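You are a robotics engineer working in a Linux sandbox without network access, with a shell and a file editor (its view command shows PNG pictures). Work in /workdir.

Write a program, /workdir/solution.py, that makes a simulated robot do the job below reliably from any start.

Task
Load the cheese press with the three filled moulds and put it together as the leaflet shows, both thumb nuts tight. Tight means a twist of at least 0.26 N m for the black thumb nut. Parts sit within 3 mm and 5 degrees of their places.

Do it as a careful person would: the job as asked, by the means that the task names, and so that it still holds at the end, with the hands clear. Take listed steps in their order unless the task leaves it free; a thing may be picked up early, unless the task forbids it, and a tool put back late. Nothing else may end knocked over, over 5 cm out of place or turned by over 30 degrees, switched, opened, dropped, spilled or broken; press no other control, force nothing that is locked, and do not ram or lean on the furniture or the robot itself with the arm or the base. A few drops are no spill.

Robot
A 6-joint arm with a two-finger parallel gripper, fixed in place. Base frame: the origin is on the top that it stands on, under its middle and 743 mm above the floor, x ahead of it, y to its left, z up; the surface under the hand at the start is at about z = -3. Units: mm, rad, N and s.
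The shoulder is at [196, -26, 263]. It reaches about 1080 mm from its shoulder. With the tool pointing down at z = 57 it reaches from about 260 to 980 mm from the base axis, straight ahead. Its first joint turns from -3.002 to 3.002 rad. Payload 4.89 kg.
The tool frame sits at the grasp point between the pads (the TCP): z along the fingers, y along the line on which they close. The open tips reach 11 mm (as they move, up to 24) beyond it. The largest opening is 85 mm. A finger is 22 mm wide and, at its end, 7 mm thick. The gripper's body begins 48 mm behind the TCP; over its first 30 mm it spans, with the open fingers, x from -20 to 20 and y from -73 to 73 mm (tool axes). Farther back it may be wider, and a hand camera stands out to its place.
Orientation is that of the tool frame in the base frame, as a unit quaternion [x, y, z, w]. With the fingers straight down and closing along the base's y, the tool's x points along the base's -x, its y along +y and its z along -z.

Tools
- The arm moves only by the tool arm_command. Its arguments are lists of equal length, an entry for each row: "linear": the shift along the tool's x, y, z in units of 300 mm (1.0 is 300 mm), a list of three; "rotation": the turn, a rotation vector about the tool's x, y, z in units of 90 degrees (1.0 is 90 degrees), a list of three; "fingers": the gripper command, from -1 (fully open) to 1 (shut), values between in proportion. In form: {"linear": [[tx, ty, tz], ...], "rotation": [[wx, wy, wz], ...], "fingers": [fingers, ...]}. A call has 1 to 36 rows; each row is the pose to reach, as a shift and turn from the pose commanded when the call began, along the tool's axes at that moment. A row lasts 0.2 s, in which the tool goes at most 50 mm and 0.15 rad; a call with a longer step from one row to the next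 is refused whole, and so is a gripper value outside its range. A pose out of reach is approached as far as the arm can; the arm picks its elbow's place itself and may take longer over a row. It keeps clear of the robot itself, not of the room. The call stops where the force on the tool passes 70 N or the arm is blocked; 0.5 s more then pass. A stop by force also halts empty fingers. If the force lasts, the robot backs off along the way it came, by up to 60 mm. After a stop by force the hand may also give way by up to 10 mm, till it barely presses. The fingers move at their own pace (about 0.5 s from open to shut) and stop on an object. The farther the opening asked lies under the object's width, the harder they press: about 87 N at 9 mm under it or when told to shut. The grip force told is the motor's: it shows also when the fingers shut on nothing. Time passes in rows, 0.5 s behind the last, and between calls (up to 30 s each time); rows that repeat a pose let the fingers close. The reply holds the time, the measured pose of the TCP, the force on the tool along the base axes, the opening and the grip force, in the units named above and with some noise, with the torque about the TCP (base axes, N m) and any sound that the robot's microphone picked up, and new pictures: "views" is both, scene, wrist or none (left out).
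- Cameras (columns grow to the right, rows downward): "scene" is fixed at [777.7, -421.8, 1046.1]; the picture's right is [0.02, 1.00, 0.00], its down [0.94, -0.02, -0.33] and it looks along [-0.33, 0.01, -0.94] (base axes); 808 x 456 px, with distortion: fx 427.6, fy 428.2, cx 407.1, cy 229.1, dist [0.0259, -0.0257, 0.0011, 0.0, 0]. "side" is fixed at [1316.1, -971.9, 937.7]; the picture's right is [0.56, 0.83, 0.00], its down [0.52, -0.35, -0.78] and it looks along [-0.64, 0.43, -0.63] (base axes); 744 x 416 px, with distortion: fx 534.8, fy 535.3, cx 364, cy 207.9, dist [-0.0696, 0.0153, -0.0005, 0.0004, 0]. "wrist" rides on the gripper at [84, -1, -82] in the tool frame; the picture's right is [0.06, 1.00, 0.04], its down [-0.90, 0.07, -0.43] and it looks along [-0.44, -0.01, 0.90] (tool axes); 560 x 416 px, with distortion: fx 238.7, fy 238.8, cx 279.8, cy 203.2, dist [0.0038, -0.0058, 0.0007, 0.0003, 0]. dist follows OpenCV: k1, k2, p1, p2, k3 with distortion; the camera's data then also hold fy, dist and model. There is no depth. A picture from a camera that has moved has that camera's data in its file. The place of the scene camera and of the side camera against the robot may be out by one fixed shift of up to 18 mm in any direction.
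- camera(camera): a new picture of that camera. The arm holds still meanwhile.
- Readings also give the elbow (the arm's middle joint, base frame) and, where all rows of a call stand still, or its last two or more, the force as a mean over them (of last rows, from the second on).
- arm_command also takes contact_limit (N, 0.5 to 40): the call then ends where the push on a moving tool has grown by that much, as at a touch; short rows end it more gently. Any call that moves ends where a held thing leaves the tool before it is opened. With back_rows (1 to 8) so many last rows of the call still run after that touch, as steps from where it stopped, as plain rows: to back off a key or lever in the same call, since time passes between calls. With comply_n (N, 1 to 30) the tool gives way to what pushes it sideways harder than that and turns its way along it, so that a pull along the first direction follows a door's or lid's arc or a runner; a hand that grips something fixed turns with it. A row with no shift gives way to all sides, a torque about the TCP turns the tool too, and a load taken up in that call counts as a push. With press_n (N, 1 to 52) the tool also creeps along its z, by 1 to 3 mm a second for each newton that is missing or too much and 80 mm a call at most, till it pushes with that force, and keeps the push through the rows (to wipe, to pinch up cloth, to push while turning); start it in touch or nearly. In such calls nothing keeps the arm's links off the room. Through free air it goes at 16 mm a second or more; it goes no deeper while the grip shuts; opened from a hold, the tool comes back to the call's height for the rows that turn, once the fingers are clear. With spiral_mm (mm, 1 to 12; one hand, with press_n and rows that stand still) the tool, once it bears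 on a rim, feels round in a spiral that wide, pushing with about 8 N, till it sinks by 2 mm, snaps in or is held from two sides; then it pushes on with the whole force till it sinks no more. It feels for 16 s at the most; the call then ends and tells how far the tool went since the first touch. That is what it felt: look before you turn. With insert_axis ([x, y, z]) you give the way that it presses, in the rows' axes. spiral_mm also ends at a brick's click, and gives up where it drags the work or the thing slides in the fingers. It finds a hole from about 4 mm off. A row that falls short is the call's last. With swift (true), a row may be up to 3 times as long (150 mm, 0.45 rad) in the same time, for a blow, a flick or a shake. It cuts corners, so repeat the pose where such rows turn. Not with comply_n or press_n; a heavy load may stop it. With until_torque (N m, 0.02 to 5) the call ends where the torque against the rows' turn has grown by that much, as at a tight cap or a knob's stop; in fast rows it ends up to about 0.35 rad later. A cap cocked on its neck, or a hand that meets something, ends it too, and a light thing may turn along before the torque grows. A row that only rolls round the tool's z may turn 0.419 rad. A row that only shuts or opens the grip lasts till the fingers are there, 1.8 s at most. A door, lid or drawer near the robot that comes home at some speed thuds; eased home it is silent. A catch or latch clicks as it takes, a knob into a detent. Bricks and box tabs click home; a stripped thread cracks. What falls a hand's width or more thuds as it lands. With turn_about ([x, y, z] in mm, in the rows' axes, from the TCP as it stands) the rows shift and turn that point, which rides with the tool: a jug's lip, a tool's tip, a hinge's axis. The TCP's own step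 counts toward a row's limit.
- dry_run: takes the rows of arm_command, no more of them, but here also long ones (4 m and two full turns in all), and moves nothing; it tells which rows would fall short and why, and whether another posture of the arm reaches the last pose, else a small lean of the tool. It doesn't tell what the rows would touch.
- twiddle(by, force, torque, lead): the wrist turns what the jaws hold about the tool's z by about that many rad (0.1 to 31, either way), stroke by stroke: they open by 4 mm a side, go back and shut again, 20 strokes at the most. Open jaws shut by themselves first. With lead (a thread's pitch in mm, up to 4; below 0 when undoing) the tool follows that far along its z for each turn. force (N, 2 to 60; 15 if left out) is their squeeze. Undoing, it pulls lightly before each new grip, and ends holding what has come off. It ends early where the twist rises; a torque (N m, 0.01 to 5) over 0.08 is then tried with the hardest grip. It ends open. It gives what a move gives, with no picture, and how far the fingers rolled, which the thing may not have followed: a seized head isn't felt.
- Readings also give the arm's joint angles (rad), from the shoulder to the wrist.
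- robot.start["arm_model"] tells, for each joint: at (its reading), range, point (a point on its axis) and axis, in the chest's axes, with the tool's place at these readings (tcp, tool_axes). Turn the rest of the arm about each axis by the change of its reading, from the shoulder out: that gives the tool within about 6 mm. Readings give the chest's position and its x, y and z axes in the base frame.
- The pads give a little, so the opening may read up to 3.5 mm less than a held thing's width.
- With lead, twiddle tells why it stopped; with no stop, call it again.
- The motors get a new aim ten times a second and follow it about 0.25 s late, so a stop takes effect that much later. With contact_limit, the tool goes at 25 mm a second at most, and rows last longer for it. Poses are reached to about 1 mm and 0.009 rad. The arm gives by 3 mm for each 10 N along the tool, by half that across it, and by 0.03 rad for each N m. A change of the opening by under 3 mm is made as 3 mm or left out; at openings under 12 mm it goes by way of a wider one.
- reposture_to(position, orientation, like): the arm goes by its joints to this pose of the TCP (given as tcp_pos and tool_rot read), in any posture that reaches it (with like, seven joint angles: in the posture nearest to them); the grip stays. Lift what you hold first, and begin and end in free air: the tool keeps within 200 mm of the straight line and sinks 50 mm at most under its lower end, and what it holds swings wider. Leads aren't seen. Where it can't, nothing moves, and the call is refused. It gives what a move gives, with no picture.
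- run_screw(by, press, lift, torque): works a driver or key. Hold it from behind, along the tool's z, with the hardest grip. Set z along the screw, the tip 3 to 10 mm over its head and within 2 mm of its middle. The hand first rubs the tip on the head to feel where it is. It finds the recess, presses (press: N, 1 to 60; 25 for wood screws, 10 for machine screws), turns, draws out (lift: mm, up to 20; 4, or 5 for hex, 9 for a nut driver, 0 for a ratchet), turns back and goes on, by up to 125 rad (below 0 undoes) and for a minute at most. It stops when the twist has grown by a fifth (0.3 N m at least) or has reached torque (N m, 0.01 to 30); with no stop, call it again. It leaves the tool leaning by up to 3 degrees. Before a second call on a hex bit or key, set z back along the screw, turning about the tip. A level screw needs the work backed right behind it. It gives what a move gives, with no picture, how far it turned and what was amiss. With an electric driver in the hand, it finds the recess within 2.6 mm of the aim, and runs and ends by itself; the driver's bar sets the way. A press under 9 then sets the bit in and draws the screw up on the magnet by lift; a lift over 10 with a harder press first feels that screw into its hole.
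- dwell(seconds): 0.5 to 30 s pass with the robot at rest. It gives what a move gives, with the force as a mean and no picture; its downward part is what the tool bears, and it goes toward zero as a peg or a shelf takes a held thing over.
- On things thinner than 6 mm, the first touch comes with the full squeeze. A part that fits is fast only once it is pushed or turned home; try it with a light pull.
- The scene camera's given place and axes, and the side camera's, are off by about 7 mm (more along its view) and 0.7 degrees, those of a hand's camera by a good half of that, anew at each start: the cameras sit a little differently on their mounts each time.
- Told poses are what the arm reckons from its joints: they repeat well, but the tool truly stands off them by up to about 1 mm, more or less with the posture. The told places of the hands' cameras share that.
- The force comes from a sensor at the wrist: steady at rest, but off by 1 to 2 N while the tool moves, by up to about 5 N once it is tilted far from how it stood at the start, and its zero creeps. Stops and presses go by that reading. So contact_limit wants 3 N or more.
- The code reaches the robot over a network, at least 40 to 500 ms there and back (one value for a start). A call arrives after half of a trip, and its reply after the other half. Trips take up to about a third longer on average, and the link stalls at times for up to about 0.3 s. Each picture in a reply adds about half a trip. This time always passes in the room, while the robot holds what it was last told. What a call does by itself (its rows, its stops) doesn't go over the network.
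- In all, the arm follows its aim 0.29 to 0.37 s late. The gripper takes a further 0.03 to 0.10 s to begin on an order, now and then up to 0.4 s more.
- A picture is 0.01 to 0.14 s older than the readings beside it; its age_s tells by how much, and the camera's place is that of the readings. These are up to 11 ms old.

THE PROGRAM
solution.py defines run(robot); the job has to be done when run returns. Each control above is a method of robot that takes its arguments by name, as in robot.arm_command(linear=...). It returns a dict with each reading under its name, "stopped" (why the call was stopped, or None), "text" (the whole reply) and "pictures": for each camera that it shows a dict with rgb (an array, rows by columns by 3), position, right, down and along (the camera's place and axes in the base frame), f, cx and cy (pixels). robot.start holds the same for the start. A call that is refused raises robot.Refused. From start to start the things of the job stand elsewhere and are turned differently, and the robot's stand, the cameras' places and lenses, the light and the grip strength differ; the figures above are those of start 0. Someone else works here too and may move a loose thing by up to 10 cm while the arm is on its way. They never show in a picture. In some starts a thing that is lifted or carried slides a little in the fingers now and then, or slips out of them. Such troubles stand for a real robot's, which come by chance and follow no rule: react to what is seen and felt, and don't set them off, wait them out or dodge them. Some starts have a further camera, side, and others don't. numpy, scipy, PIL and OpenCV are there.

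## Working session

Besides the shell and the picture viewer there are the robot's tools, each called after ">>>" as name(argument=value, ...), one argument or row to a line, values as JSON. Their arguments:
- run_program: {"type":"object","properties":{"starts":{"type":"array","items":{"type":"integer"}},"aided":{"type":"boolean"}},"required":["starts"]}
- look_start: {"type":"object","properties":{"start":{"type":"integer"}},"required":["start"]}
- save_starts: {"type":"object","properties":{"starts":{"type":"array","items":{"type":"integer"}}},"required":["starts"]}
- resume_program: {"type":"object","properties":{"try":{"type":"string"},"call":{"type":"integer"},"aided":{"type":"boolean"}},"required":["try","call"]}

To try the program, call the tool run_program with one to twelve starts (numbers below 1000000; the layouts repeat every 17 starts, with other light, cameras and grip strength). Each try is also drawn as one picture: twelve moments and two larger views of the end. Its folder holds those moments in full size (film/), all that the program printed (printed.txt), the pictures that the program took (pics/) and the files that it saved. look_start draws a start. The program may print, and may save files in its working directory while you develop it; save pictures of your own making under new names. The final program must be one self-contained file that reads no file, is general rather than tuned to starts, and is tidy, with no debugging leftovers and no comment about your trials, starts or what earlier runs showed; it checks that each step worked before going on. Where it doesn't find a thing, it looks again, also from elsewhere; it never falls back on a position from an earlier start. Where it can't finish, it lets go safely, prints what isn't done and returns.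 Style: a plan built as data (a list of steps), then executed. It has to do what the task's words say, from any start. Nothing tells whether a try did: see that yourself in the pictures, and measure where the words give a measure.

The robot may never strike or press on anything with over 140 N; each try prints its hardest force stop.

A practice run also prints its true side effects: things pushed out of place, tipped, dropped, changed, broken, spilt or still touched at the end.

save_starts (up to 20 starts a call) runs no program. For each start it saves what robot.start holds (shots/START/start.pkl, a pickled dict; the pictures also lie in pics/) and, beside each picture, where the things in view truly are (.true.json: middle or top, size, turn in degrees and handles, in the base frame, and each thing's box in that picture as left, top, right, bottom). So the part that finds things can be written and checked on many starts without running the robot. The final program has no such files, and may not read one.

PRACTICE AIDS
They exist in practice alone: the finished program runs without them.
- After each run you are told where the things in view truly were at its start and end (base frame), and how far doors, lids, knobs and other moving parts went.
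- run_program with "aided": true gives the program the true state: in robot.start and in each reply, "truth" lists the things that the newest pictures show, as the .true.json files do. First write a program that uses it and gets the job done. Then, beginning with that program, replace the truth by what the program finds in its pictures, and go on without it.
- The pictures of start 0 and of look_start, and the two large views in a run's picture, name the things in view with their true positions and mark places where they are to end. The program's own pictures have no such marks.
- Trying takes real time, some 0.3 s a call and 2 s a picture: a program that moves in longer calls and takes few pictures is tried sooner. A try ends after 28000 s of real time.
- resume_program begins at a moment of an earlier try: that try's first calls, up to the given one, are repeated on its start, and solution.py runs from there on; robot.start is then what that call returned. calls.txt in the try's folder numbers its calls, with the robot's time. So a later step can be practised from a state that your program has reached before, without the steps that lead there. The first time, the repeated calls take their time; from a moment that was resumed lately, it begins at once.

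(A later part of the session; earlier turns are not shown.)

>>> run_program(
  starts=[74,75,76,77,78,79,81,82,83,84,85,86],
)

```text
start 74: the program ran to its end; ended at 1451 s after 772 calls; force stops 0; side effects: none; picture: runs/025_start74/film.png
truly, at the start (base frame, mm): cheese press base middle [479.0, -541.0, 68.0], turned 107.0 degrees; filled cheese mould middle [556.0, -851.0, 19.0], turned -15.0 degrees; blue follower middle [398.0, -886.0, 12.0], turned -176.0 degrees; filled cheese mould middle [367.0, -838.0, 23.0], turned 42.0 degrees; blue follower middle [453.0, -839.0, 12.0], turned 62.0 degrees; filled cheese mould middle [384.0, -761.0, 23.0], turned -20.0 degrees; blue follower middle [495.0, -785.0, 12.0], turned 67.0 degrees; wooden press bar middle [470.0, -270.0, 15.0], turned 167.0 degrees; steel top bar middle [487.0, -211.0, 10.0], turned 176.0 degrees; white drip block middle [471.0, -341.0, 6.0], turned -7.0 degrees; red spring middle [403.0, -31.0, 5.0], turned -113.0 degrees; red spring middle [416.0, -141.0, 13.0], turned -38.0 degrees; black thumb nut middle [510.0, -67.0, 3.0], turned 94.0 degrees; black thumb nut middle [601.0, -145.0, 10.0], turned 33.0 degrees; cheese press leaflet middle [179.0, -501.0, 119.0], turned 88.0 degrees; press parts board middle [483.0, -249.0, 0.0], turned 83.0 degrees
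truly, at the end (base frame, mm): cheese press base middle [483.0, -546.0, 68.0], turned 80.0 degrees; filled cheese mould middle [494.0, -483.0, 36.0], turned 156.0 degrees; blue follower middle [494.0, -484.0, 67.0], turned -95.0 degrees; filled cheese mould middle [483.0, -546.0, 36.0], turned 12.0 degrees; blue follower middle [473.0, -609.0, 67.0], turned 23.0 degrees; filled cheese mould middle [472.0, -609.0, 36.0], turned 140.0 degrees; blue follower middle [482.0, -545.0, 67.0], turned 47.0 degrees; wooden press bar middle [483.0, -545.0, 93.0], turned 80.0 degrees; steel top bar middle [483.0, -546.0, 133.0], turned 81.0 degrees; white drip block middle [483.0, -546.0, 8.0], turned 80.0 degrees; red spring middle [502.0, -432.0, 115.0], turned -172.0 degrees; red spring middle [463.0, -660.0, 116.0], turned 4.0 degrees; black thumb nut middle [502.0, -431.0, 148.0], turned 46.0 degrees; black thumb nut middle [463.0, -660.0, 149.0], turned 165.0 degrees; cheese press leaflet middle [179.0, -501.0, 119.0], turned 88.0 degrees
The press is loaded and put together, and both thumb nuts are tight.

start 75: the program ran to its end; ended at 1283 s after 789 calls; force stops 0; side effects: none; picture: runs/025_start75/film.png
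truly, at the start (base frame, mm): cheese press base middle [539.0, -330.0, 74.0], turned -6.0 degrees; filled cheese mould middle [526.0, -766.0, 28.0], turned 95.0 degrees; blue follower middle [605.0, -690.0, 17.0], turned 99.0 degrees; filled cheese mould middle [496.0, -699.0, 28.0], turned -115.0 degrees; blue follower middle [709.0, -669.0, 13.0], turned 10.0 degrees; filled cheese mould middle [502.0, -636.0, 28.0], turned 82.0 degrees; blue follower middle [702.0, -590.0, 13.0], turned -51.0 degrees; wooden press bar middle [556.0, -76.0, 20.0], turned -12.0 degrees; steel top bar middle [562.0, -17.0, 15.0], turned 174.0 degrees; white drip block middle [626.0, -158.0, 11.0], turned -4.0 degrees; red spring middle [459.0, -107.0, 18.0], turned -70.0 degrees; red spring middle [566.0, 66.0, 18.0], turned 80.0 degrees; black thumb nut middle [605.0, 36.0, 15.0], turned -179.0 degrees; black thumb nut middle [652.0, 43.0, 15.0], turned -139.0 degrees; press parts board middle [558.0, -55.0, 5.0], turned 84.0 degrees; cheese press leaflet middle [241.0, -311.0, 121.0], turned 92.0 degrees
truly, at the end (base frame, mm): cheese press base middle [541.0, -325.0, 74.0], turned -9.0 degrees; filled cheese mould middle [541.0, -325.0, 41.0], turned 97.0 degrees; blue follower middle [606.0, -335.0, 72.0], turned -11.0 degrees; filled cheese mould middle [605.0, -335.0, 41.0], turned -102.0 degrees; blue follower middle [477.0, -315.0, 72.0], turned 151.0 degrees; filled cheese mould middle [477.0, -314.0, 41.0], turned -87.0 degrees; blue follower middle [542.0, -324.0, 72.0], turned -50.0 degrees; wooden press bar middle [541.0, -325.0, 98.0], turned -9.0 degrees; steel top bar middle [541.0, -325.0, 139.0], turned 171.0 degrees; white drip block middle [541.0,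 -324.0, 13.0], turned -9.0 degrees; red spring middle [657.0, -343.0, 121.0], turned 2.0 degrees; red spring middle [426.0, -307.0, 121.0], turned 38.0 degrees; black thumb nut middle [426.0, -306.0, 154.0], turned -43.0 degrees; black thumb nut middle [656.0, -344.0, 154.0], turned -160.0 degrees; cheese press leaflet middle [241.0, -311.0, 121.0], turned 92.0 degrees
The press is loaded and put together, and both thumb nuts are tight.

start 76: the program ran to its end; ended at 1544 s after 1021 calls; force stops 0; side effects: none; picture: runs/025_start76/film.png
truly, at the start (base frame, mm): cheese press base middle [565.0, -439.0, 73.0], turned -175.0 degrees; filled cheese mould middle [537.0, -755.0, 28.0], turned -123.0 degrees; blue follower middle [611.0, -755.0, 18.0], turned 33.0 degrees; filled cheese mould middle [733.0, -744.0, 24.0], turned -130.0 degrees; blue follower middle [712.0, -546.0, 14.0], turned -107.0 degrees; filled cheese mould middle [529.0, -593.0, 28.0], turned 55.0 degrees; blue follower middle [602.0, -586.0, 18.0], turned -80.0 degrees; wooden press bar middle [526.0, -114.0, 20.0], turned -9.0 degrees; steel top bar middle [541.0, -49.0, 16.0], turned 171.0 degrees; white drip block middle [583.0, -202.0, 12.0], turned -179.0 degrees; red spring middle [427.0, 84.0, 11.0], turned 12.0 degrees; red spring middle [488.0, 10.0, 19.0], turned -60.0 degrees; black thumb nut middle [571.0, -2.0, 16.0], turned 122.0 degrees; black thumb nut middle [622.0, 19.0, 16.0], turned -75.0 degrees; cheese press leaflet middle [288.0, -509.0, 122.0], turned 91.0 degrees; press parts board middle [538.0, -88.0, 6.0], turned 89.0 degrees
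truly, at the end (base frame, mm): cheese press base middle [565.0, -438.0, 73.0], turned -176.0 degrees; filled cheese mould middle [501.0, -443.0, 41.0], turned -40.0 degrees; blue follower middle [627.0, -433.0, 71.0], turned 155.0 degrees; filled cheese mould middle [628.0, -433.0, 41.0], turned -85.0 degrees; blue follower middle [500.0, -443.0, 72.0], turned 27.0 degrees; filled cheese mould middle [565.0, -438.0, 41.0], turned 79.0 degrees; blue follower middle [564.0, -438.0, 72.0], turned -74.0 degrees; wooden press bar middle [565.0, -437.0, 97.0], turned 4.0 degrees; steel top bar middle [564.0, -437.0, 137.0], turned -176.0 degrees; white drip block middle [565.0, -438.0, 14.0], turned -176.0 degrees; red spring middle [451.0, -446.0, 120.0], turned 43.0 degrees; red spring middle [678.0, -428.0, 119.0], turned -105.0 degrees; black thumb nut middle [451.0, -447.0, 153.0], turned 73.0 degrees; black thumb nut middle [679.0, -429.0, 151.0], turned -85.0 degrees; cheese press leaflet middle [288.0, -509.0, 122.0], turned 91.0 degrees
The press is loaded and put together, and both thumb nuts are tight.

start 77: the program ran to its end; ended at 1224 s after 897 calls; force stops 0; side effects: none; picture: runs/025_start77/film.png
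truly, at the start (base frame, mm): cheese press base middle [505.0, -422.0, 81.0], turned -30.0 degrees; filled cheese mould middle [384.0, -803.0, 32.0], turned 124.0 degrees; blue follower middle [583.0, -810.0, 17.0], turned -157.0 degrees; filled cheese mould middle [378.0, -697.0, 32.0], turned -58.0 degrees; blue follower middle [488.0, -705.0, 21.0], turned -143.0 degrees; filled cheese mould middle [423.0, -622.0, 32.0], turned -104.0 degrees; blue follower middle [597.0, -697.0, 17.0], turned 88.0 degrees; wooden press bar middle [553.0, -120.0, 24.0], turned -12.0 degrees; steel top bar middle [542.0, -61.0, 19.0], turned -7.0 degrees; white drip block middle [452.0, -212.0, 15.0], turned 10.0 degrees; red spring middle [384.0, 86.0, 14.0], turned -149.0 degrees; red spring middle [480.0, -4.0, 22.0], turned 74.0 degrees; black thumb nut middle [614.0, -5.0, 19.0], turned 35.0 degrees; black thumb nut middle [666.0, 13.0, 19.0], turned -91.0 degrees; press parts board middle [544.0, -105.0, 8.0], turned 90.0 degrees
truly, at the end (base frame, mm): cheese press base middle [505.0, -422.0, 81.0], turned -30.0 degrees; filled cheese mould middle [565.0, -456.0, 46.0], turned -116.0 degrees; blue follower middle [445.0, -388.0, 79.0], turned 123.0 degrees; filled cheese mould middle [445.0, -387.0, 46.0], turned 142.0 degrees; blue follower middle [564.0, -457.0, 79.0], turned -14.0 degrees; filled cheese mould middle [505.0, -422.0, 46.0], turned -84.0 degrees; blue follower middle [504.0, -422.0, 79.0], turned 87.0 degrees; wooden press bar middle [505.0, -422.0, 106.0], turned -30.0 degrees; steel top bar middle [504.0, -422.0, 150.0], turned -30.0 degrees; white drip block middle [505.0, -422.0, 17.0], turned -30.0 degrees; red spring middle [611.0, -484.0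, 131.0], turned -101.0 degrees; red spring middle [399.0, -360.0, 131.0], turned 23.0 degrees; black thumb nut middle [398.0, -359.0, 166.0], turned -66.0 degrees; black thumb nut middle [611.0, -484.0, 166.0], turned 139.0 degrees; cheese press leaflet middle [187.0, -505.0, 126.0], turned 83.0 degrees
The press is loaded and put together, and both thumb nuts are tight.

start 78: the program ran to its end; ended at 1349 s after 791 calls; force stops 0; side effects: none; picture: runs/025_start78/film.png
truly, at the start (base frame, mm): cheese press base middle [536.0, -328.0, 74.0], turned 169.0 degrees; filled cheese mould middle [565.0, -793.0, 29.0], turned -167.0 degrees; blue follower middle [655.0, -783.0, 19.0], turned -39.0 degrees; filled cheese mould middle [541.0, -738.0, 29.0], turned 157.0 degrees; blue follower middle [645.0, -723.0, 19.0], turned -27.0 degrees; filled cheese mould middle [532.0, -641.0, 29.0], turned 52.0 degrees; blue follower middle [626.0, -642.0, 19.0], turned -175.0 degrees; wooden press bar middle [488.0, -115.0, 21.0], turned 4.0 degrees; steel top bar middle [508.0, -57.0, 16.0], turned -3.0 degrees; white drip block middle [501.0, -185.0, 13.0], turned -3.0 degrees; red spring middle [418.0, 90.0, 12.0], turned -48.0 degrees; red spring middle [479.0, -7.0, 19.0], turned 52.0 degrees; black thumb nut middle [512.0, 19.0, 16.0], turned 81.0 degrees; black thumb nut middle [607.0, -20.0, 16.0], turned -62.0 degrees; cheese press leaflet middle [239.0, -364.0, 129.0], turned 100.0 degrees; press parts board middle [506.0, -94.0, 7.0], turned 87.0 degrees
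truly, at the end (base frame, mm): cheese press base middle [536.0, -328.0, 74.0], turned 169.0 degrees; filled cheese mould middle [474.0, -315.0, 41.0], turned -29.0 degrees; blue follower middle [474.0, -315.0, 72.0], turned 109.0 degrees; filled cheese mould middle [537.0, -328.0, 42.0], turned -164.0 degrees; blue follower middle [599.0, -341.0, 72.0], turned -9.0 degrees; filled cheese mould middle [599.0, -340.0, 42.0], turned -110.0 degrees; blue follower middle [537.0, -328.0, 72.0], turned -166.0 degrees; wooden press bar middle [537.0, -328.0, 97.0], turned -11.0 degrees; steel top bar middle [535.0, -328.0, 137.0], turned -11.0 degrees; white drip block middle [536.0, -328.0, 15.0], turned -11.0 degrees; red spring middle [648.0, -351.0, 120.0], turned 1.0 degrees; red spring middle [426.0, -306.0, 119.0], turned 10.0 degrees; black thumb nut middle [647.0, -350.0, 152.0], turned 149.0 degrees; black thumb nut middle [425.0, -305.0, 152.0], turned 104.0 degrees; cheese press leaflet middle [239.0, -364.0, 129.0], turned 100.0 degrees
The press is loaded and put together, and both thumb nuts are tight.

start 79: the program ran to its end; ended at 1031 s after 595 calls; force stops 0; side effects: none; picture: runs/025_start79/film.png
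truly, at the start (base frame, mm): cheese press base middle [668.0, -179.0, 79.0], turned 148.0 degrees; filled cheese mould middle [389.0, -307.0, 28.0], turned 88.0 degrees; blue follower middle [386.0, -409.0, 17.0], turned -65.0 degrees; filled cheese mould middle [552.0, -414.0, 24.0], turned -116.0 degrees; blue follower middle [486.0, -329.0, 17.0], turned -46.0 degrees; filled cheese mould middle [427.0, -230.0, 28.0], turned 0.0 degrees; blue follower middle [473.0, -482.0, 13.0], turned -138.0 degrees; wooden press bar middle [865.0, 10.0, 20.0], turned -48.0 degrees; steel top bar middle [897.0, 61.0, 15.0], turned -53.0 degrees; white drip block middle [797.0, -38.0, 11.0], turned -49.0 degrees; red spring middle [897.0, 292.0, 10.0], turned 151.0 degrees; red spring middle [934.0, 145.0, 18.0], turned -143.0 degrees; black thumb nut middle [952.0, 92.0, 15.0], turned 42.0 degrees; black thumb nut middle [1004.0, 48.0, 15.0], turned -64.0 degrees; steel curd tray middle [409.0, -320.0, -1.0], turned 37.0 degrees; cheese press leaflet middle [470.0, 104.0, 122.0], turned 32.0 degrees
truly, at the end (base frame, mm): cheese press base middle [667.0, -180.0, 79.0], turned 148.0 degrees; filled cheese mould middle [668.0, -181.0, 43.0], turned 116.0 degrees; blue follower middle [608.0, -143.0, 77.0], turned -126.0 degrees; filled cheese mould middle [728.0, -218.0, 43.0], turned 62.0 degrees; blue follower middle [727.0, -218.0, 77.0], turned 92.0 degrees; filled cheese mould middle [608.0, -143.0, 43.0], turned -92.0 degrees; blue follower middle [667.0, -180.0, 77.0], turned -109.0 degrees; wooden press bar middle [667.0, -181.0, 105.0], turned -32.0 degrees; steel top bar middle [666.0, -180.0, 150.0], turned -32.0 degrees; white drip block middle [667.0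, -181.0, 13.0], turned -32.0 degrees; red spring middle [561.0, -113.0, 130.0], turned 118.0 degrees; red spring middle [774.0, -249.0, 130.0], turned -86.0 degrees; black thumb nut middle [774.0, -248.0, 166.0], turned -108.0 degrees; black thumb nut middle [560.0, -113.0, 166.0], turned -125.0 degrees; steel curd tray middle [409.0, -320.0, -1.0], turned 37.0 degrees
The press is loaded and put together, and both thumb nuts are tight.

start 81: the program ran to its end; ended at 1176 s after 849 calls; force stops 0; side effects: none; picture: runs/025_start81/film.png
truly, at the start (base frame, mm): cheese press base middle [605.0, -356.0, 81.0], turned -32.0 degrees; filled cheese mould middle [611.0, -721.0, 28.0], turned -116.0 degrees; blue follower middle [681.0, -679.0, 16.0], turned 149.0 degrees; filled cheese mould middle [642.0, -617.0, 28.0], turned -47.0 degrees; blue follower middle [734.0, -547.0, 12.0], turned -63.0 degrees; filled cheese mould middle [556.0, -574.0, 28.0], turned -26.0 degrees; blue follower middle [617.0, -549.0, 16.0], turned -96.0 degrees; wooden press bar middle [584.0, -74.0, 20.0], turned -8.0 degrees; steel top bar middle [590.0, -21.0, 14.0], turned 176.0 degrees; white drip block middle [589.0, -170.0, 10.0], turned 0.0 degrees; red spring middle [483.0, 62.0, 18.0], turned 27.0 degrees; red spring middle [529.0, 37.0, 18.0], turned -163.0 degrees; black thumb nut middle [637.0, 49.0, 14.0], turned 38.0 degrees; black thumb nut middle [720.0, 34.0, 14.0], turned 122.0 degrees; press parts board middle [586.0, -64.0, 3.0], turned 85.0 degrees; cheese press leaflet middle [294.0, -435.0, 118.0], turned 104.0 degrees
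truly, at the end (base frame, mm): cheese press base middle [604.0, -352.0, 81.0], turned -35.0 degrees; filled cheese mould middle [543.0, -311.0, 43.0], turned 80.0 degrees; blue follower middle [543.0, -311.0, 79.0], turned 75.0 degrees; filled cheese mould middle [603.0, -352.0, 43.0], turned -41.0 degrees; blue follower middle [604.0, -352.0, 79.0], turned -58.0 degrees; filled cheese mould middle [664.0, -394.0, 43.0], turned -160.0 degrees; blue follower middle [663.0, -394.0, 79.0], turned 10.0 degrees; wooden press bar middle [603.0, -353.0, 108.0], turned -35.0 degrees; steel top bar middle [603.0, -353.0, 154.0], turned 145.0 degrees; white drip block middle [604.0, -352.0, 12.0], turned -35.0 degrees; red spring middle [495.0, -279.0, 134.0], turned -16.0 degrees; red spring middle [711.0, -428.0, 134.0], turned -110.0 degrees; black thumb nut middle [495.0, -278.0, 172.0], turned 153.0 degrees; black thumb nut middle [712.0, -427.0, 172.0], turned -118.0 degrees; cheese press leaflet middle [294.0, -435.0, 118.0], turned 104.0 degrees
The press is loaded and put together, and both thumb nuts are tight.

start 82: the program ran to its end; ended at 1154 s after 663 calls; force stops 0; side effects: none; picture: runs/025_start82/film.png
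truly, at the start (base frame, mm): cheese press base middle [534.0, -418.0, 72.0], turned 9.0 degrees; filled cheese mould middle [493.0, -829.0, 27.0], turned -102.0 degrees; blue follower middle [692.0, -812.0, 13.0], turned 6.0 degrees; filled cheese mould middle [486.0, -759.0, 27.0], turned -65.0 degrees; blue follower middle [577.0, -777.0, 17.0], turned -90.0 degrees; filled cheese mould middle [452.0, -687.0, 27.0], turned -4.0 degrees; blue follower middle [536.0, -656.0, 17.0], turned 5.0 degrees; wooden press bar middle [522.0, -145.0, 19.0], turned -170.0 degrees; steel top bar middle [502.0, -93.0, 15.0], turned -175.0 degrees; white drip block middle [530.0, -207.0, 11.0], turned -173.0 degrees; red spring middle [377.0, 9.0, 10.0], turned -19.0 degrees; red spring middle [462.0, -51.0, 17.0], turned 91.0 degrees; black thumb nut middle [547.0, -4.0, 15.0], turned 46.0 degrees; black thumb nut middle [638.0, 33.0, 7.0], turned -98.0 degrees; press parts board middle [505.0, -128.0, 5.0], turned 99.0 degrees
truly, at the end (base frame, mm): cheese press base middle [533.0, -418.0, 72.0], turned 9.0 degrees; filled cheese mould middle [596.0, -408.0, 40.0], turned -73.0 degrees; blue follower middle [596.0, -408.0, 70.0], turned 15.0 degrees; filled cheese mould middle [471.0, -428.0, 40.0], turned -56.0 degrees; blue follower middle [471.0, -428.0, 70.0], turned 109.0 degrees; filled cheese mould middle [533.0, -417.0, 40.0], turned -5.0 degrees; blue follower middle [533.0, -418.0, 70.0], turned 14.0 degrees; wooden press bar middle [533.0, -417.0, 95.0], turned -171.0 degrees; steel top bar middle [533.0, -417.0, 135.0], turned -171.0 degrees; white drip block middle [534.0, -418.0, 13.0], turned -171.0 degrees; red spring middle [421.0, -435.0, 118.0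], turned -59.0 degrees; red spring middle [644.0, -400.0, 117.0], turned 160.0 degrees; black thumb nut middle [422.0, -435.0, 150.0], turned 103.0 degrees; black thumb nut middle [645.0, -400.0, 150.0], turned 60.0 degrees; cheese press leaflet middle [217.0, -467.0, 123.0], turned 85.0 degrees
The press is loaded and put together, and both thumb nuts are tight.

start 83: the program ran to its end; ended at 1299 s after 701 calls; force stops 0; side effects: none; picture: runs/025_start83/film.png
truly, at the start (base frame, mm): cheese press base middle [538.0, -329.0, 79.0], turned -167.0 degrees; filled cheese mould middle [436.0, -711.0, 33.0], turned 1.0 degrees; blue follower middle [532.0, -682.0, 22.0], turned 46.0 degrees; filled cheese mould middle [497.0, -594.0, 33.0], turned -120.0 degrees; blue follower middle [669.0, -619.0, 18.0], turned -41.0 degrees; filled cheese mould middle [529.0, -535.0, 33.0], turned -126.0 degrees; blue follower middle [663.0, -538.0, 18.0], turned -24.0 degrees; wooden press bar middle [522.0, -58.0, 25.0], turned -7.0 degrees; steel top bar middle [522.0, 8.0, 20.0], turned -2.0 degrees; white drip block middle [508.0, -168.0, 15.0], turned -5.0 degrees; red spring middle [398.0, 57.0, 23.0], turned 119.0 degrees; red spring middle [654.0, 122.0, 15.0], turned -85.0 degrees; black thumb nut middle [584.0, 68.0, 20.0], turned -135.0 degrees; black thumb nut middle [633.0, 83.0, 20.0], turned -100.0 degrees; cheese press leaflet middle [270.0, -482.0, 130.0], turned 93.0 degrees
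truly, at the end (base frame, mm): cheese press base middle [538.0, -328.0, 79.0], turned -167.0 degrees; filled cheese mould middle [602.0, -314.0, 46.0], turned -157.0 degrees; blue follower middle [601.0, -314.0, 78.0], turned -52.0 degrees; filled cheese mould middle [474.0, -343.0, 46.0], turned 93.0 degrees; blue follower middle [539.0, -328.0, 78.0], turned -34.0 degrees; filled cheese mould middle [539.0, -328.0, 46.0], turned -103.0 degrees; blue follower middle [475.0, -343.0, 78.0], turned 84.0 degrees; wooden press bar middle [538.0, -328.0, 104.0], turned 12.0 degrees; steel top bar middle [538.0, -328.0, 145.0], turned 13.0 degrees; white drip block middle [538.0, -329.0, 18.0], turned 13.0 degrees; red spring middle [652.0, -302.0, 126.0], turned 107.0 degrees; red spring middle [423.0, -353.0, 127.0], turned -45.0 degrees; black thumb nut middle [424.0, -354.0, 161.0], turned -148.0 degrees; black thumb nut middle [653.0, -303.0, 159.0], turned -135.0 degrees; cheese press leaflet middle [270.0, -482.0, 130.0], turned 93.0 degrees
The press is loaded and put together, and both thumb nuts are tight.

start 84: the program ran to its end; ended at 1242 s after 735 calls; force stops 0; side effects: none; picture: runs/025_start84/film.png
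truly, at the start (base frame, mm): cheese press base middle [534.0, -373.0, 82.0], turned -93.0 degrees; filled cheese mould middle [531.0, -755.0, 32.0], turned 32.0 degrees; blue follower middle [687.0, -749.0, 16.0], turned -80.0 degrees; filled cheese mould middle [693.0, -616.0, 28.0], turned 165.0 degrees; blue follower middle [609.0, -669.0, 20.0], turned 142.0 degrees; filled cheese mould middle [511.0, -623.0, 32.0], turned -5.0 degrees; blue follower middle [585.0, -587.0, 20.0], turned 9.0 degrees; wooden press bar middle [602.0, -70.0, 23.0], turned -1.0 degrees; steel top bar middle [589.0, 3.0, 18.0], turned -179.0 degrees; white drip block middle [583.0, -145.0, 14.0], turned -2.0 degrees; red spring middle [412.0, -141.0, 13.0], turned -60.0 degrees; red spring middle [553.0, 79.0, 21.0], turned -12.0 degrees; black thumb nut middle [606.0, 65.0, 18.0], turned -11.0 degrees; black thumb nut middle [706.0, 78.0, 18.0], turned -82.0 degrees; cheese press leaflet middle [278.0, -435.0, 119.0], turned 86.0 degrees; steel curd tray middle [563.0, -684.0, 2.0], turned 95.0 degrees
truly, at the end (base frame, mm): cheese press base middle [534.0, -373.0, 82.0], turned -93.0 degrees; filled cheese mould middle [538.0, -304.0, 46.0], turned -140.0 degrees; blue follower middle [538.0, -305.0, 80.0], turned -3.0 degrees; filled cheese mould middle [531.0, -444.0, 46.0], turned -48.0 degrees; blue follower middle [531.0, -443.0, 81.0], turned 139.0 degrees; filled cheese mould middle [534.0, -373.0, 46.0], turned 12.0 degrees; blue follower middle [534.0, -373.0, 80.0], turned 15.0 degrees; wooden press bar middle [533.0, -373.0, 109.0], turned 87.0 degrees; steel top bar middle [533.0, -373.0, 153.0], turned -93.0 degrees; white drip block middle [534.0, -373.0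, 16.0], turned -93.0 degrees; red spring middle [540.0, -247.0, 133.0], turned -63.0 degrees; red spring middle [526.0, -499.0, 134.0], turned -153.0 degrees; black thumb nut middle [540.0, -246.0, 169.0], turned -43.0 degrees; black thumb nut middle [527.0, -499.0, 170.0], turned -73.0 degrees; cheese press leaflet middle [278.0, -435.0, 119.0], turned 86.0 degrees
The press is loaded and put together, and both thumb nuts are tight.

start 85: the program ran to its end; ended at 1025 s after 697 calls; force stops 0; side effects: none; picture: runs/025_start85/film.png
truly, at the start (base frame, mm): cheese press base middle [534.0, -468.0, 74.0], turned -167.0 degrees; filled cheese mould middle [459.0, -822.0, 29.0], turned -68.0 degrees; blue follower middle [531.0, -853.0, 19.0], turned 170.0 degrees; filled cheese mould middle [484.0, -746.0, 29.0], turned 70.0 degrees; blue follower middle [551.0, -782.0, 19.0], turned -124.0 degrees; filled cheese mould middle [488.0, -661.0, 29.0], turned 152.0 degrees; blue follower middle [561.0, -666.0, 19.0], turned 115.0 degrees; wooden press bar middle [585.0, -199.0, 21.0], turned 0.0 degrees; steel top bar middle [594.0, -132.0, 16.0], turned -179.0 degrees; white drip block middle [595.0, -262.0, 13.0], turned -4.0 degrees; red spring middle [443.0, 48.0, 12.0], turned 72.0 degrees; red spring middle [523.0, -62.0, 19.0], turned 76.0 degrees; black thumb nut middle [612.0, -6.0, 9.0], turned 19.0 degrees; black thumb nut middle [676.0, -89.0, 16.0], turned 25.0 degrees; press parts board middle [589.0, -166.0, 7.0], turned 86.0 degrees; cheese press leaflet middle [221.0, -453.0, 124.0], turned 100.0 degrees
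truly, at the end (base frame, mm): cheese press base middle [534.0, -468.0, 74.0], turned -168.0 degrees; filled cheese mould middle [596.0, -456.0, 41.0], turned 134.0 degrees; blue follower middle [595.0, -456.0, 72.0], turned -172.0 degrees; filled cheese mould middle [535.0, -469.0, 42.0], turned 58.0 degrees; blue follower middle [472.0, -482.0, 72.0], turned 28.0 degrees; filled cheese mould middle [472.0, -482.0, 42.0], turned -36.0 degrees; blue follower middle [534.0, -468.0, 72.0], turned 121.0 degrees; wooden press bar middle [535.0, -468.0, 97.0], turned 12.0 degrees; steel top bar middle [534.0, -468.0, 137.0], turned -168.0 degrees; white drip block middle [535.0, -469.0, 15.0], turned 12.0 degrees; red spring middle [646.0, -445.0, 119.0], turned 4.0 degrees; red spring middle [423.0, -491.0, 121.0], turned 136.0 degrees; black thumb nut middle [423.0, -492.0, 153.0], turned -19.0 degrees; black thumb nut middle [646.0, -445.0, 152.0], turned -132.0 degrees; cheese press leaflet middle [221.0, -453.0, 124.0], turned 100.0 degrees
The press is loaded and put together, and both thumb nuts are tight.

start 86: the program ran to its end; ended at 1234 s after 714 calls; force stops 0; side effects: none; picture: runs/025_start86/film.png
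truly, at the start (base frame, mm): cheese press base middle [641.0, -162.0, 72.0], turned 149.0 degrees; filled cheese mould middle [332.0, -359.0, 25.0], turned 162.0 degrees; blue follower middle [468.0, -496.0, 10.0], turned 139.0 degrees; filled cheese mould middle [477.0, -244.0, 25.0], turned 107.0 degrees; blue follower middle [422.0, -361.0, 14.0], turned 165.0 degrees; filled cheese mould middle [403.0, -269.0, 25.0], turned -89.0 degrees; blue follower middle [588.0, -368.0, 10.0], turned 82.0 degrees; wooden press bar middle [844.0, 103.0, 17.0], turned -46.0 degrees; steel top bar middle [892.0, 124.0, 12.0], turned 132.0 degrees; white drip block middle [777.0, 52.0, 8.0], turned -55.0 degrees; red spring middle [914.0, 289.0, 7.0], turned 115.0 degrees; red spring middle [933.0, 184.0, 15.0], turned 156.0 degrees; black thumb nut middle [948.0, 130.0, 12.0], turned 109.0 degrees; black thumb nut middle [1008.0, 103.0, 12.0], turned -19.0 degrees; cheese press leaflet middle [391.0, 49.0, 123.0], turned 37.0 degrees; steel curd tray middle [429.0, -304.0, -2.0], turned 60.0 degrees
truly, at the end (base frame, mm): cheese press base middle [641.0, -162.0, 72.0], turned 149.0 degrees; filled cheese mould middle [642.0, -163.0, 38.0], turned -176.0 degrees; blue follower middle [699.0, -197.0, 71.0], turned 73.0 degrees; filled cheese mould middle [585.0, -128.0, 38.0], turned -64.0 degrees; blue follower middle [586.0, -128.0, 71.0], turned -57.0 degrees; filled cheese mould middle [699.0, -197.0, 38.0], turned 120.0 degrees; blue follower middle [642.0, -162.0, 71.0], turned 100.0 degrees; wooden press bar middle [642.0, -163.0, 97.0], turned -32.0 degrees; steel top bar middle [640.0, -163.0, 139.0], turned 149.0 degrees; white drip block middle [642.0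, -162.0, 10.0], turned -32.0 degrees; red spring middle [540.0, -100.0, 120.0], turned 74.0 degrees; red spring middle [744.0, -226.0, 121.0], turned 34.0 degrees; black thumb nut middle [743.0, -225.0, 155.0], turned 178.0 degrees; black thumb nut middle [539.0, -100.0, 155.0], turned 148.0 degrees; steel curd tray middle [429.0, -304.0, -2.0], turned 60.0 degrees; cheese press leaflet middle [395.0, 37.0, 123.0], turned 39.0 degrees
The press is loaded and put together, and both thumb nuts are tight.
```

View /workdir/runs/025_start74/film.png

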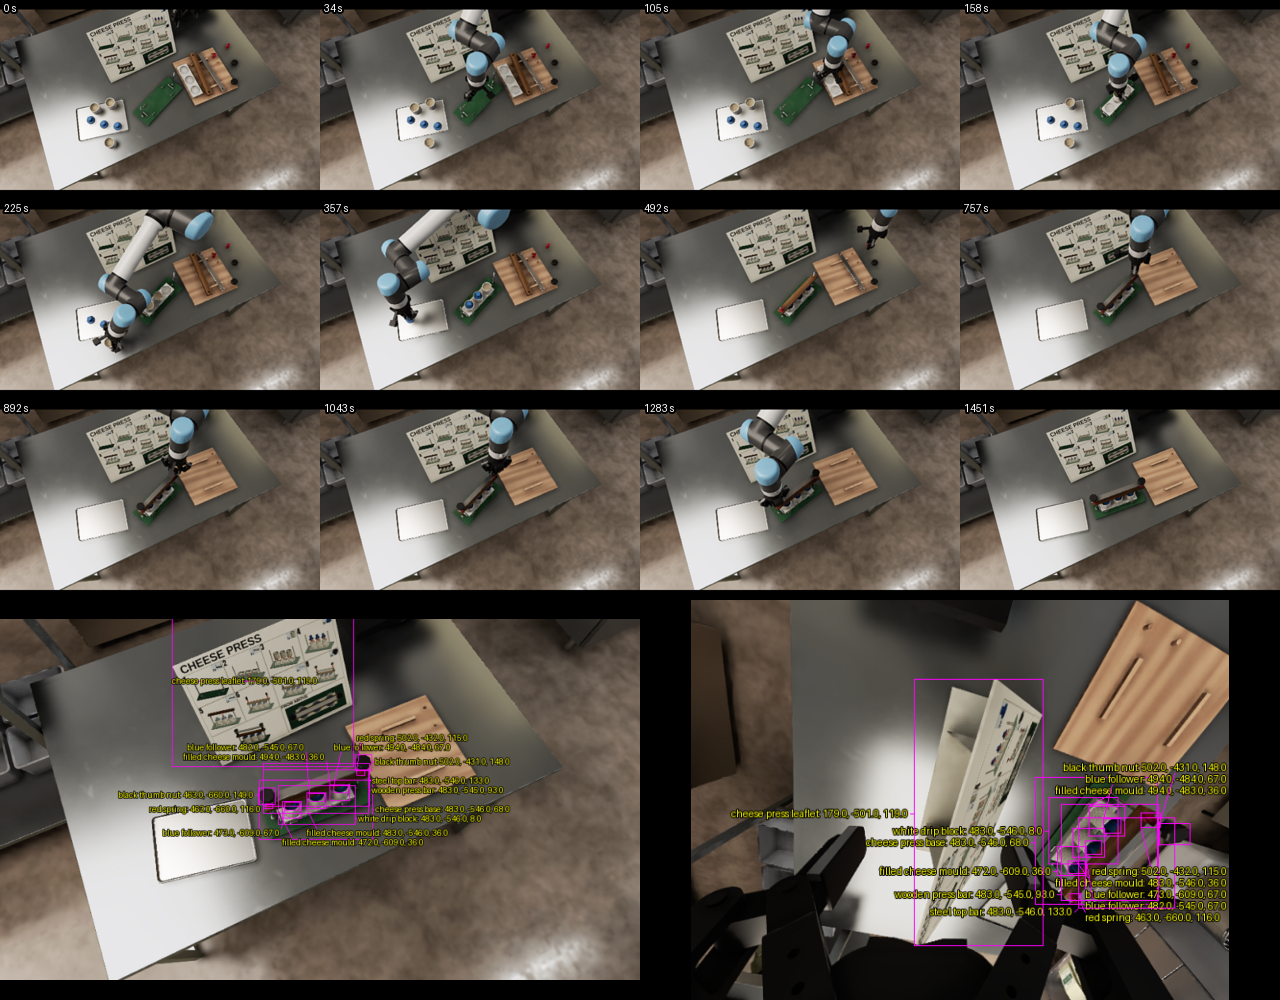

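```bash
cd /workdir; ls runs/025_start74; ls runs/025_start74/pics | wc -l; ls runs/025_start74/pics | grep scene | head -80; ls runs/025_start74/film; head -5 runs/025_start74/calls.txt | cut -c1-300
```

```text
calls.txt
film
film.png
pics
printed.txt
solution.py
376
000_scene.json
000_scene.png
002_scene.json
002_scene.png
035_scene.json
035_scene.png
00_0s.png
01_34s.png
02_105s.png
03_158s.png
04_225s.png
05_357s.png
06_492s.png
07_757s.png
08_892s.png
09_1043s.png
10_1283s.png
11_1451s.png
1 1.5 s arm_command
2 1.9 s camera
3 7.0 s arm_command
4 7.4 s camera
5 14.0 s arm_command
```

```bash
cd /workdir; grep -n "def \|^class \|^PLAN\|^[A-Z_, ]* = " dev/g_job.py; grep -n "^TIGHT\|SNUG\b.*=\|FIRM\b.*=\|FULL\b.*=\|HARDEST_SQUEEZE =" dev/*.py | head
```

```text
6:RECESS, CURD, KNOBS, THREAD = 18.0, 62.5, 100.5, 160.5
7:LEAD, NUT_CAP = 1.25 / (2 * np.pi), 26.15
8:SNUG, TIGHT, FIRM, FULL = 0.15, 0.26, 0.4, 0.55  # twists in N m; TIGHT is the least that the task allows
9:HARDEST_SQUEEZE = 10.0
10:LEANS = (-62, 35)
12:PLAN = (
30:def has_fallen(thing):
34:def likeness_of_holds(A, B):
40:def righting(held, width):
57:class Job(Cell):
60:    def __init__(self, robot):
68:    def holds_from_above(self, thing):
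80:            T = (thing.T @ hand(slide * heading(yaw) + height * UP, yaw, slant)
86:    def holds_when_fallen(thing):
98:                    T = hand(spot, yaw, slant) @ pose((0, 0, pad - finger_reach(width)))
104:    def plan_grip(self, thing, step):
138:    def shows_well(self, thing, view):
144:    def close_in(self, guess, step):
168:    def approach(self, step):
193:    def check_there(self, thing):
197:    def reach_for(self, thing, grip):
208:    def take(self, thing, step):
237:    def topple(self, bar):
251:    def centred(held):
263:    def see_held(view, held, freedom, reaches, start=(0, 0, 0)):
267:        def varied(x):
277:    def check_hold(self, view):
294:    def let_go(self):
300:    def plan_rest(self):
308:            T = hand(spot - np.r_[part.middle[:2], part.lowest()], yaw, lean)
326:    def set_down(self):
329:            T = self.plan_rest()
341:    def holds_part(self):
344:    def leave(self):
350:    def clear(self):
362:    def plan_seat(self, held, step):
368:            T = self.seat_pose(held, step, turn, step.seat)
380:    def seat_pose(self, held, step, turn, height):
383:    def felt(self):
387:    def line_up(self, step):
399:    def sink(self, step):
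412:    def note_slide(self, length):
417:    def seat(self, step):
439:    def in_place(self, step):
442:    def sits(self, thing, step):
449:    def check_seat(self, step):
464:    def bring(self, step):
486:    def fit(self, step):
492:    def feel_stack(self):
499:    def start_thread(self):
515:    def follow_nut(self, step, turn=0.0):
522:    def wound_back(self, nut):
524:        T = hand(nut.point((NUT.tips - 2) * UP) + finger_reach(NUT.grip * nut.scale) * UP, yaw_of(nut.T))
528:    def grip_nut(self, step):
531:        T = self.wound_back(self.fitted[NUT, step.x])
537:                T = self.wound_back(self.fitted[NUT, step.x])
555:    def screw(self, step, length):
569:    def run_down(self, step):
581:    def mount(self, step):
592:    def press_yaw(self):
597:    def tighten(self, step):
638:    def execute(self, step):
651:def describe(step):
655:def run(robot):
dev/g_job.py:8:SNUG, TIGHT, FIRM, FULL = 0.15, 0.26, 0.4, 0.55  # twists in N m; TIGHT is the least that the task allows
dev/g_job.py:9:HARDEST_SQUEEZE = 10.0
```

```bash
cd /workdir && awk '$2>700' runs/025_start74/calls.txt | awk '{printf "%s:%s:%s ", $1,$2,substr($4,1,3)}' | fold -w 200 | head -60
```

```text
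316:701.2:arm 317:705.1:arm 318:706.5:arm 319:710.1:arm 320:712.0:arm 321:713.8:arm 322:715.9:arm 323:721.3:arm 324:722.5:arm 325:726.7:arm 326:727.1:cam 327:729.5:arm 328:730.0:cam 329:732.6:arm 330:
733.0:cam 331:736.3:arm 332:736.8:cam 333:738.7:arm 334:739.1:cam 335:741.5:arm 336:743.5:arm 337:743.9:cam 338:750.5:arm 339:751.0:cam 340:753.0:arm 341:756.9:arm 342:765.2:arm 343:766.9:arm 344:768.
6:arm 345:770.5:arm 346:778.3:arm 347:782.0:arm 348:790.3:arm 349:791.9:arm 350:793.6:arm 351:795.2:arm 352:803.1:arm 353:806.7:arm 354:815.0:arm 355:816.6:arm 356:818.4:arm 357:820.2:arm 358:828.1:ar
m 359:832.2:arm 360:840.4:arm 361:842.1:arm 362:843.7:arm 363:844.9:arm 364:846.4:arm 365:847.9:arm 366:851.7:arm 367:853.5:arm 368:855.6:arm 369:857.2:arm 370:858.9:arm 371:860.8:arm 372:865.9:arm 37
3:867.1:arm 374:870.4:arm 375:870.9:cam 376:874.4:arm 377:876.0:arm 378:879.9:arm 379:881.4:arm 380:882.8:arm 381:886.7:arm 382:888.2:arm 383:892.0:arm 384:893.5:arm 385:894.9:arm 386:898.8:arm 387:90
0.2:arm 388:904.4:arm 389:906.0:arm 390:907.5:arm 391:911.5:arm 392:913.0:arm 393:915.6:arm 394:917.2:arm 395:918.9:arm 396:922.3:arm 397:927.4:arm 398:928.7:arm 399:936.7:arm 400:937.1:cam 401:940.4:
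arm 402:941.8:arm 403:943.2:arm 404:944.5:arm 405:945.8:arm 406:947.1:arm 407:948.4:arm 408:949.6:arm 409:950.9:arm 410:952.1:arm 411:953.4:arm 412:954.6:arm 413:955.8:arm 414:957.1:arm 415:958.3:arm 
416:959.6:arm 417:960.9:arm 418:962.1:arm 419:963.5:arm 420:964.8:arm 421:966.4:arm 422:967.8:arm 423:969.0:arm 424:970.3:arm 425:971.6:arm 426:972.9:arm 427:974.3:arm 428:975.5:arm 429:976.8:arm 430:
978.0:arm 431:979.2:arm 432:980.5:arm 433:981.8:arm 434:983.1:arm 435:984.5:arm 436:985.7:arm 437:987.0:arm 438:988.2:arm 439:989.5:arm 440:990.8:arm 441:992.1:arm 442:993.4:arm 443:994.7:arm 444:996.
5:arm 445:998.0:arm 446:1001.8:arm 447:1003.3:arm 448:1004.6:arm 449:1005.9:arm 450:1007.2:arm 451:1008.4:arm 452:1009.6:arm 453:1010.9:arm 454:1012.2:arm 455:1013.5:arm 456:1014.8:arm 457:1016.1:arm 
458:1017.4:arm 459:1018.6:arm 460:1019.9:arm 461:1021.2:arm 462:1022.4:arm 463:1023.7:arm 464:1024.9:arm 465:1026.2:arm 466:1026.6:cam 467:1028.1:arm 468:1029.4:arm 469:1030.7:arm 470:1032.0:arm 471:1
032.4:cam 472:1034.0:arm 473:1035.2:arm 474:1036.5:arm 475:1037.7:arm 476:1038.2:cam 477:1039.6:arm 478:1040.8:arm 479:1042.1:arm 480:1043.4:arm 481:1043.8:cam 482:1045.3:arm 483:1046.7:arm 484:1047.9
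:arm 485:1049.1:arm 486:1049.6:cam 487:1051.2:arm 488:1052.5:arm 489:1053.7:arm 490:1055.0:arm 491:1055.4:cam 492:1056.8:arm 493:1058.1:arm 494:1059.3:arm 495:1060.6:arm 496:1061.0:cam 497:1062.5:arm 
498:1063.7:arm 499:1065.0:arm 500:1066.2:arm 501:1066.7:cam 502:1068.2:arm 503:1069.4:arm 504:1070.7:arm 505:1072.0:arm 506:1072.5:cam 507:1074.0:arm 508:1075.3:arm 509:1076.6:arm 510:1077.9:arm 511:1
078.4:cam 512:1079.8:arm 513:1081.2:arm 514:1082.4:arm 515:1083.7:arm 516:1084.1:cam 517:1085.5:arm 518:1086.8:arm 519:1088.0:arm 520:1089.3:arm 521:1089.7:cam 522:1091.2:arm 523:1092.4:arm 524:1093.7
:arm 525:1094.9:arm 526:1095.3:cam 527:1096.7:arm 528:1098.0:arm 529:1099.2:arm 530:1100.6:arm 531:1101.1:cam 532:1102.6:arm 533:1103.9:arm 534:1105.2:arm 535:1106.5:arm 536:1106.9:cam 537:1108.5:arm 
538:1109.7:arm 539:1111.0:arm 540:1112.2:arm 541:1112.6:cam 542:1114.1:arm 543:1115.3:arm 544:1116.6:arm 545:1117.9:arm 546:1118.3:cam 547:1119.8:arm 548:1121.0:arm 549:1122.3:arm 550:1123.5:arm 551:1
124.0:cam 552:1125.5:arm 553:1126.7:arm 554:1128.0:arm 555:1129.2:arm 556:1129.6:cam 557:1131.1:arm 558:1132.3:arm 559:1133.6:arm 560:1134.8:arm 561:1136.4:arm 562:1136.9:cam 563:1138.4:arm 564:1139.7
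:arm 565:1140.9:arm 566:1142.3:arm 567:1142.7:cam 568:1144.2:arm 569:1145.4:arm 570:1146.6:arm 571:1147.9:arm 572:1148.2:cam 573:1149.7:arm 574:1151.0:arm 575:1152.2:arm 576:1153.5:arm 577:1155.5:arm 
578:1157.1:arm 579:1163.2:arm 580:1163.6:cam 581:1165.7:arm 582:1166.2:cam 583:1169.9:arm 584:1170.4:cam 585:1174.4:arm 586:1174.8:cam 587:1178.8:arm 588:1179.2:cam 589:1189.0:arm 590:1189.5:cam 591:1
193.0:arm 592:1194.4:arm 593:1195.7:arm 594:1197.0:arm 595:1197.4:cam 596:1198.8:arm 597:1200.1:arm 598:1201.4:arm 599:1202.7:arm 600:1203.1:cam 601:1204.6:arm 602:1205.8:arm 603:1207.1:arm 604:1208.3
:arm 605:1208.8:cam 606:1210.2:arm 607:1211.5:arm 608:1212.8:arm 609:1214.0:arm 610:1214.5:cam 611:1216.0:arm 612:1217.2:arm 613:1218.4:arm 614:1219.6:arm 615:1220.1:cam 616:1221.6:arm 617:1222.8:arm 
618:1224.1:arm 619:1225.3:arm 620:1225.8:cam 621:1227.3:arm 622:1228.5:arm 623:1229.8:arm 624:1231.0:arm 625:1231.5:cam 626:1233.0:arm 627:1234.4:arm 628:1235.6:arm 629:1236.9:arm 630:1237.4:cam 631:1
239.0:arm 632:1240.2:arm 633:1241.4:arm 634:1242.6:arm 635:1243.1:cam 636:1244.6:arm 637:1245.8:arm 638:1247.1:arm 639:1248.7:arm 640:1249.3:cam 641:1250.8:arm 642:1252.2:arm 643:1253.5:arm 644:1254.7
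:arm 645:1255.3:cam 646:1256.7:arm 647:1257.9:arm 648:1259.3:arm 649:1260.6:arm 650:1261.0:cam 651:1262.6:arm 652:1263.9:arm 653:1265.2:arm 654:1266.4:arm 655:1266.8:cam 656:1268.3:arm 657:1269.7:arm 
658:1271.2:arm 659:1272.7:arm 660:1273.0:cam 661:1274.5:arm 662:1275.8:arm 663:1277.0:arm 664:1278.2:arm 665:1278.7:cam 666:1280.2:arm 667:1281.4:arm 668:1282.7:arm 669:1284.0:arm 670:1284.4:cam 671:1
286.0:arm 672:1287.2:arm 673:1288.5:arm 674:1289.8:arm 675:1291.0:arm 676:1291.4:cam 677:1293.0:arm 678:1294.2:arm 679:1295.5:arm 680:1296.8:arm 681:1297.2:cam 682:1298.7:arm 683:1299.9:arm 684:1301.2
:arm 685:1302.4:arm 686:1302.9:cam 687:1304.3:arm 688:1305.7:arm 689:1307.0:arm 690:1308.3:arm 691:1308.7:cam 692:1310.1:arm 693:1311.3:arm 694:1312.6:arm 695:1313.9:arm 696:1314.3:cam 697:1315.8:arm 
698:1317.1:arm 699:1318.3:arm 700:1319.6:arm 701:1320.0:cam 702:1321.5:arm 703:1322.7:arm 704:1324.0:arm 705:1325.2:arm 706:1326.5:arm 707:1326.9:cam 708:1328.4:arm 709:1329.7:arm 710:1331.0:arm 711:1
332.3:arm 712:1332.7:cam 713:1334.2:arm 714:1335.6:arm 715:1336.9:arm 716:1338.1:arm 717:1338.5:cam 718:1341.2:arm 719:1343.0:arm 720:1347.2:arm 721:1347.6:cam 722:1350.2:arm 723:1350.6:cam 724:1354.6
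:arm 725:1355.2:cam 726:1359.2:arm 727:1359.8:cam 728:1363.8:arm 729:1364.3:cam 730:1374.5:arm 731:1374.9:cam 732:1378.4:arm 733:1379.8:arm 734:1381.0:arm 735:1382.2:arm 736:1383.5:arm 737:1384.7:arm 
738:1385.9:arm 739:1387.2:arm 740:1387.7:cam 741:1389.2:arm 742:1390.5:arm 743:1391.7:arm 744:1393.0:arm 745:1393.4:cam 746:1396.2:arm 747:1397.8:arm 748:1400.5:arm 749:1401.0:cam 750:1402.9:arm 751:1
403.5:cam 752:1407.4:arm 753:1408.0:cam 754:1411.9:arm 755:1412.4:cam 756:1416.4:arm 757:1416.8:cam 758:1427.4:arm 759:1427.9:cam 760:1431.1:arm 761:1432.5:arm 762:1433.8:arm 763:1435.0:arm 764:1435.4
:cam 765:1436.8:arm 766:1438.1:arm 767:1439.4:arm 768:1440.7:arm 769:1441.1:cam 770:1444.0:arm 771:1445.6:arm 772:1450.9:arm 
```

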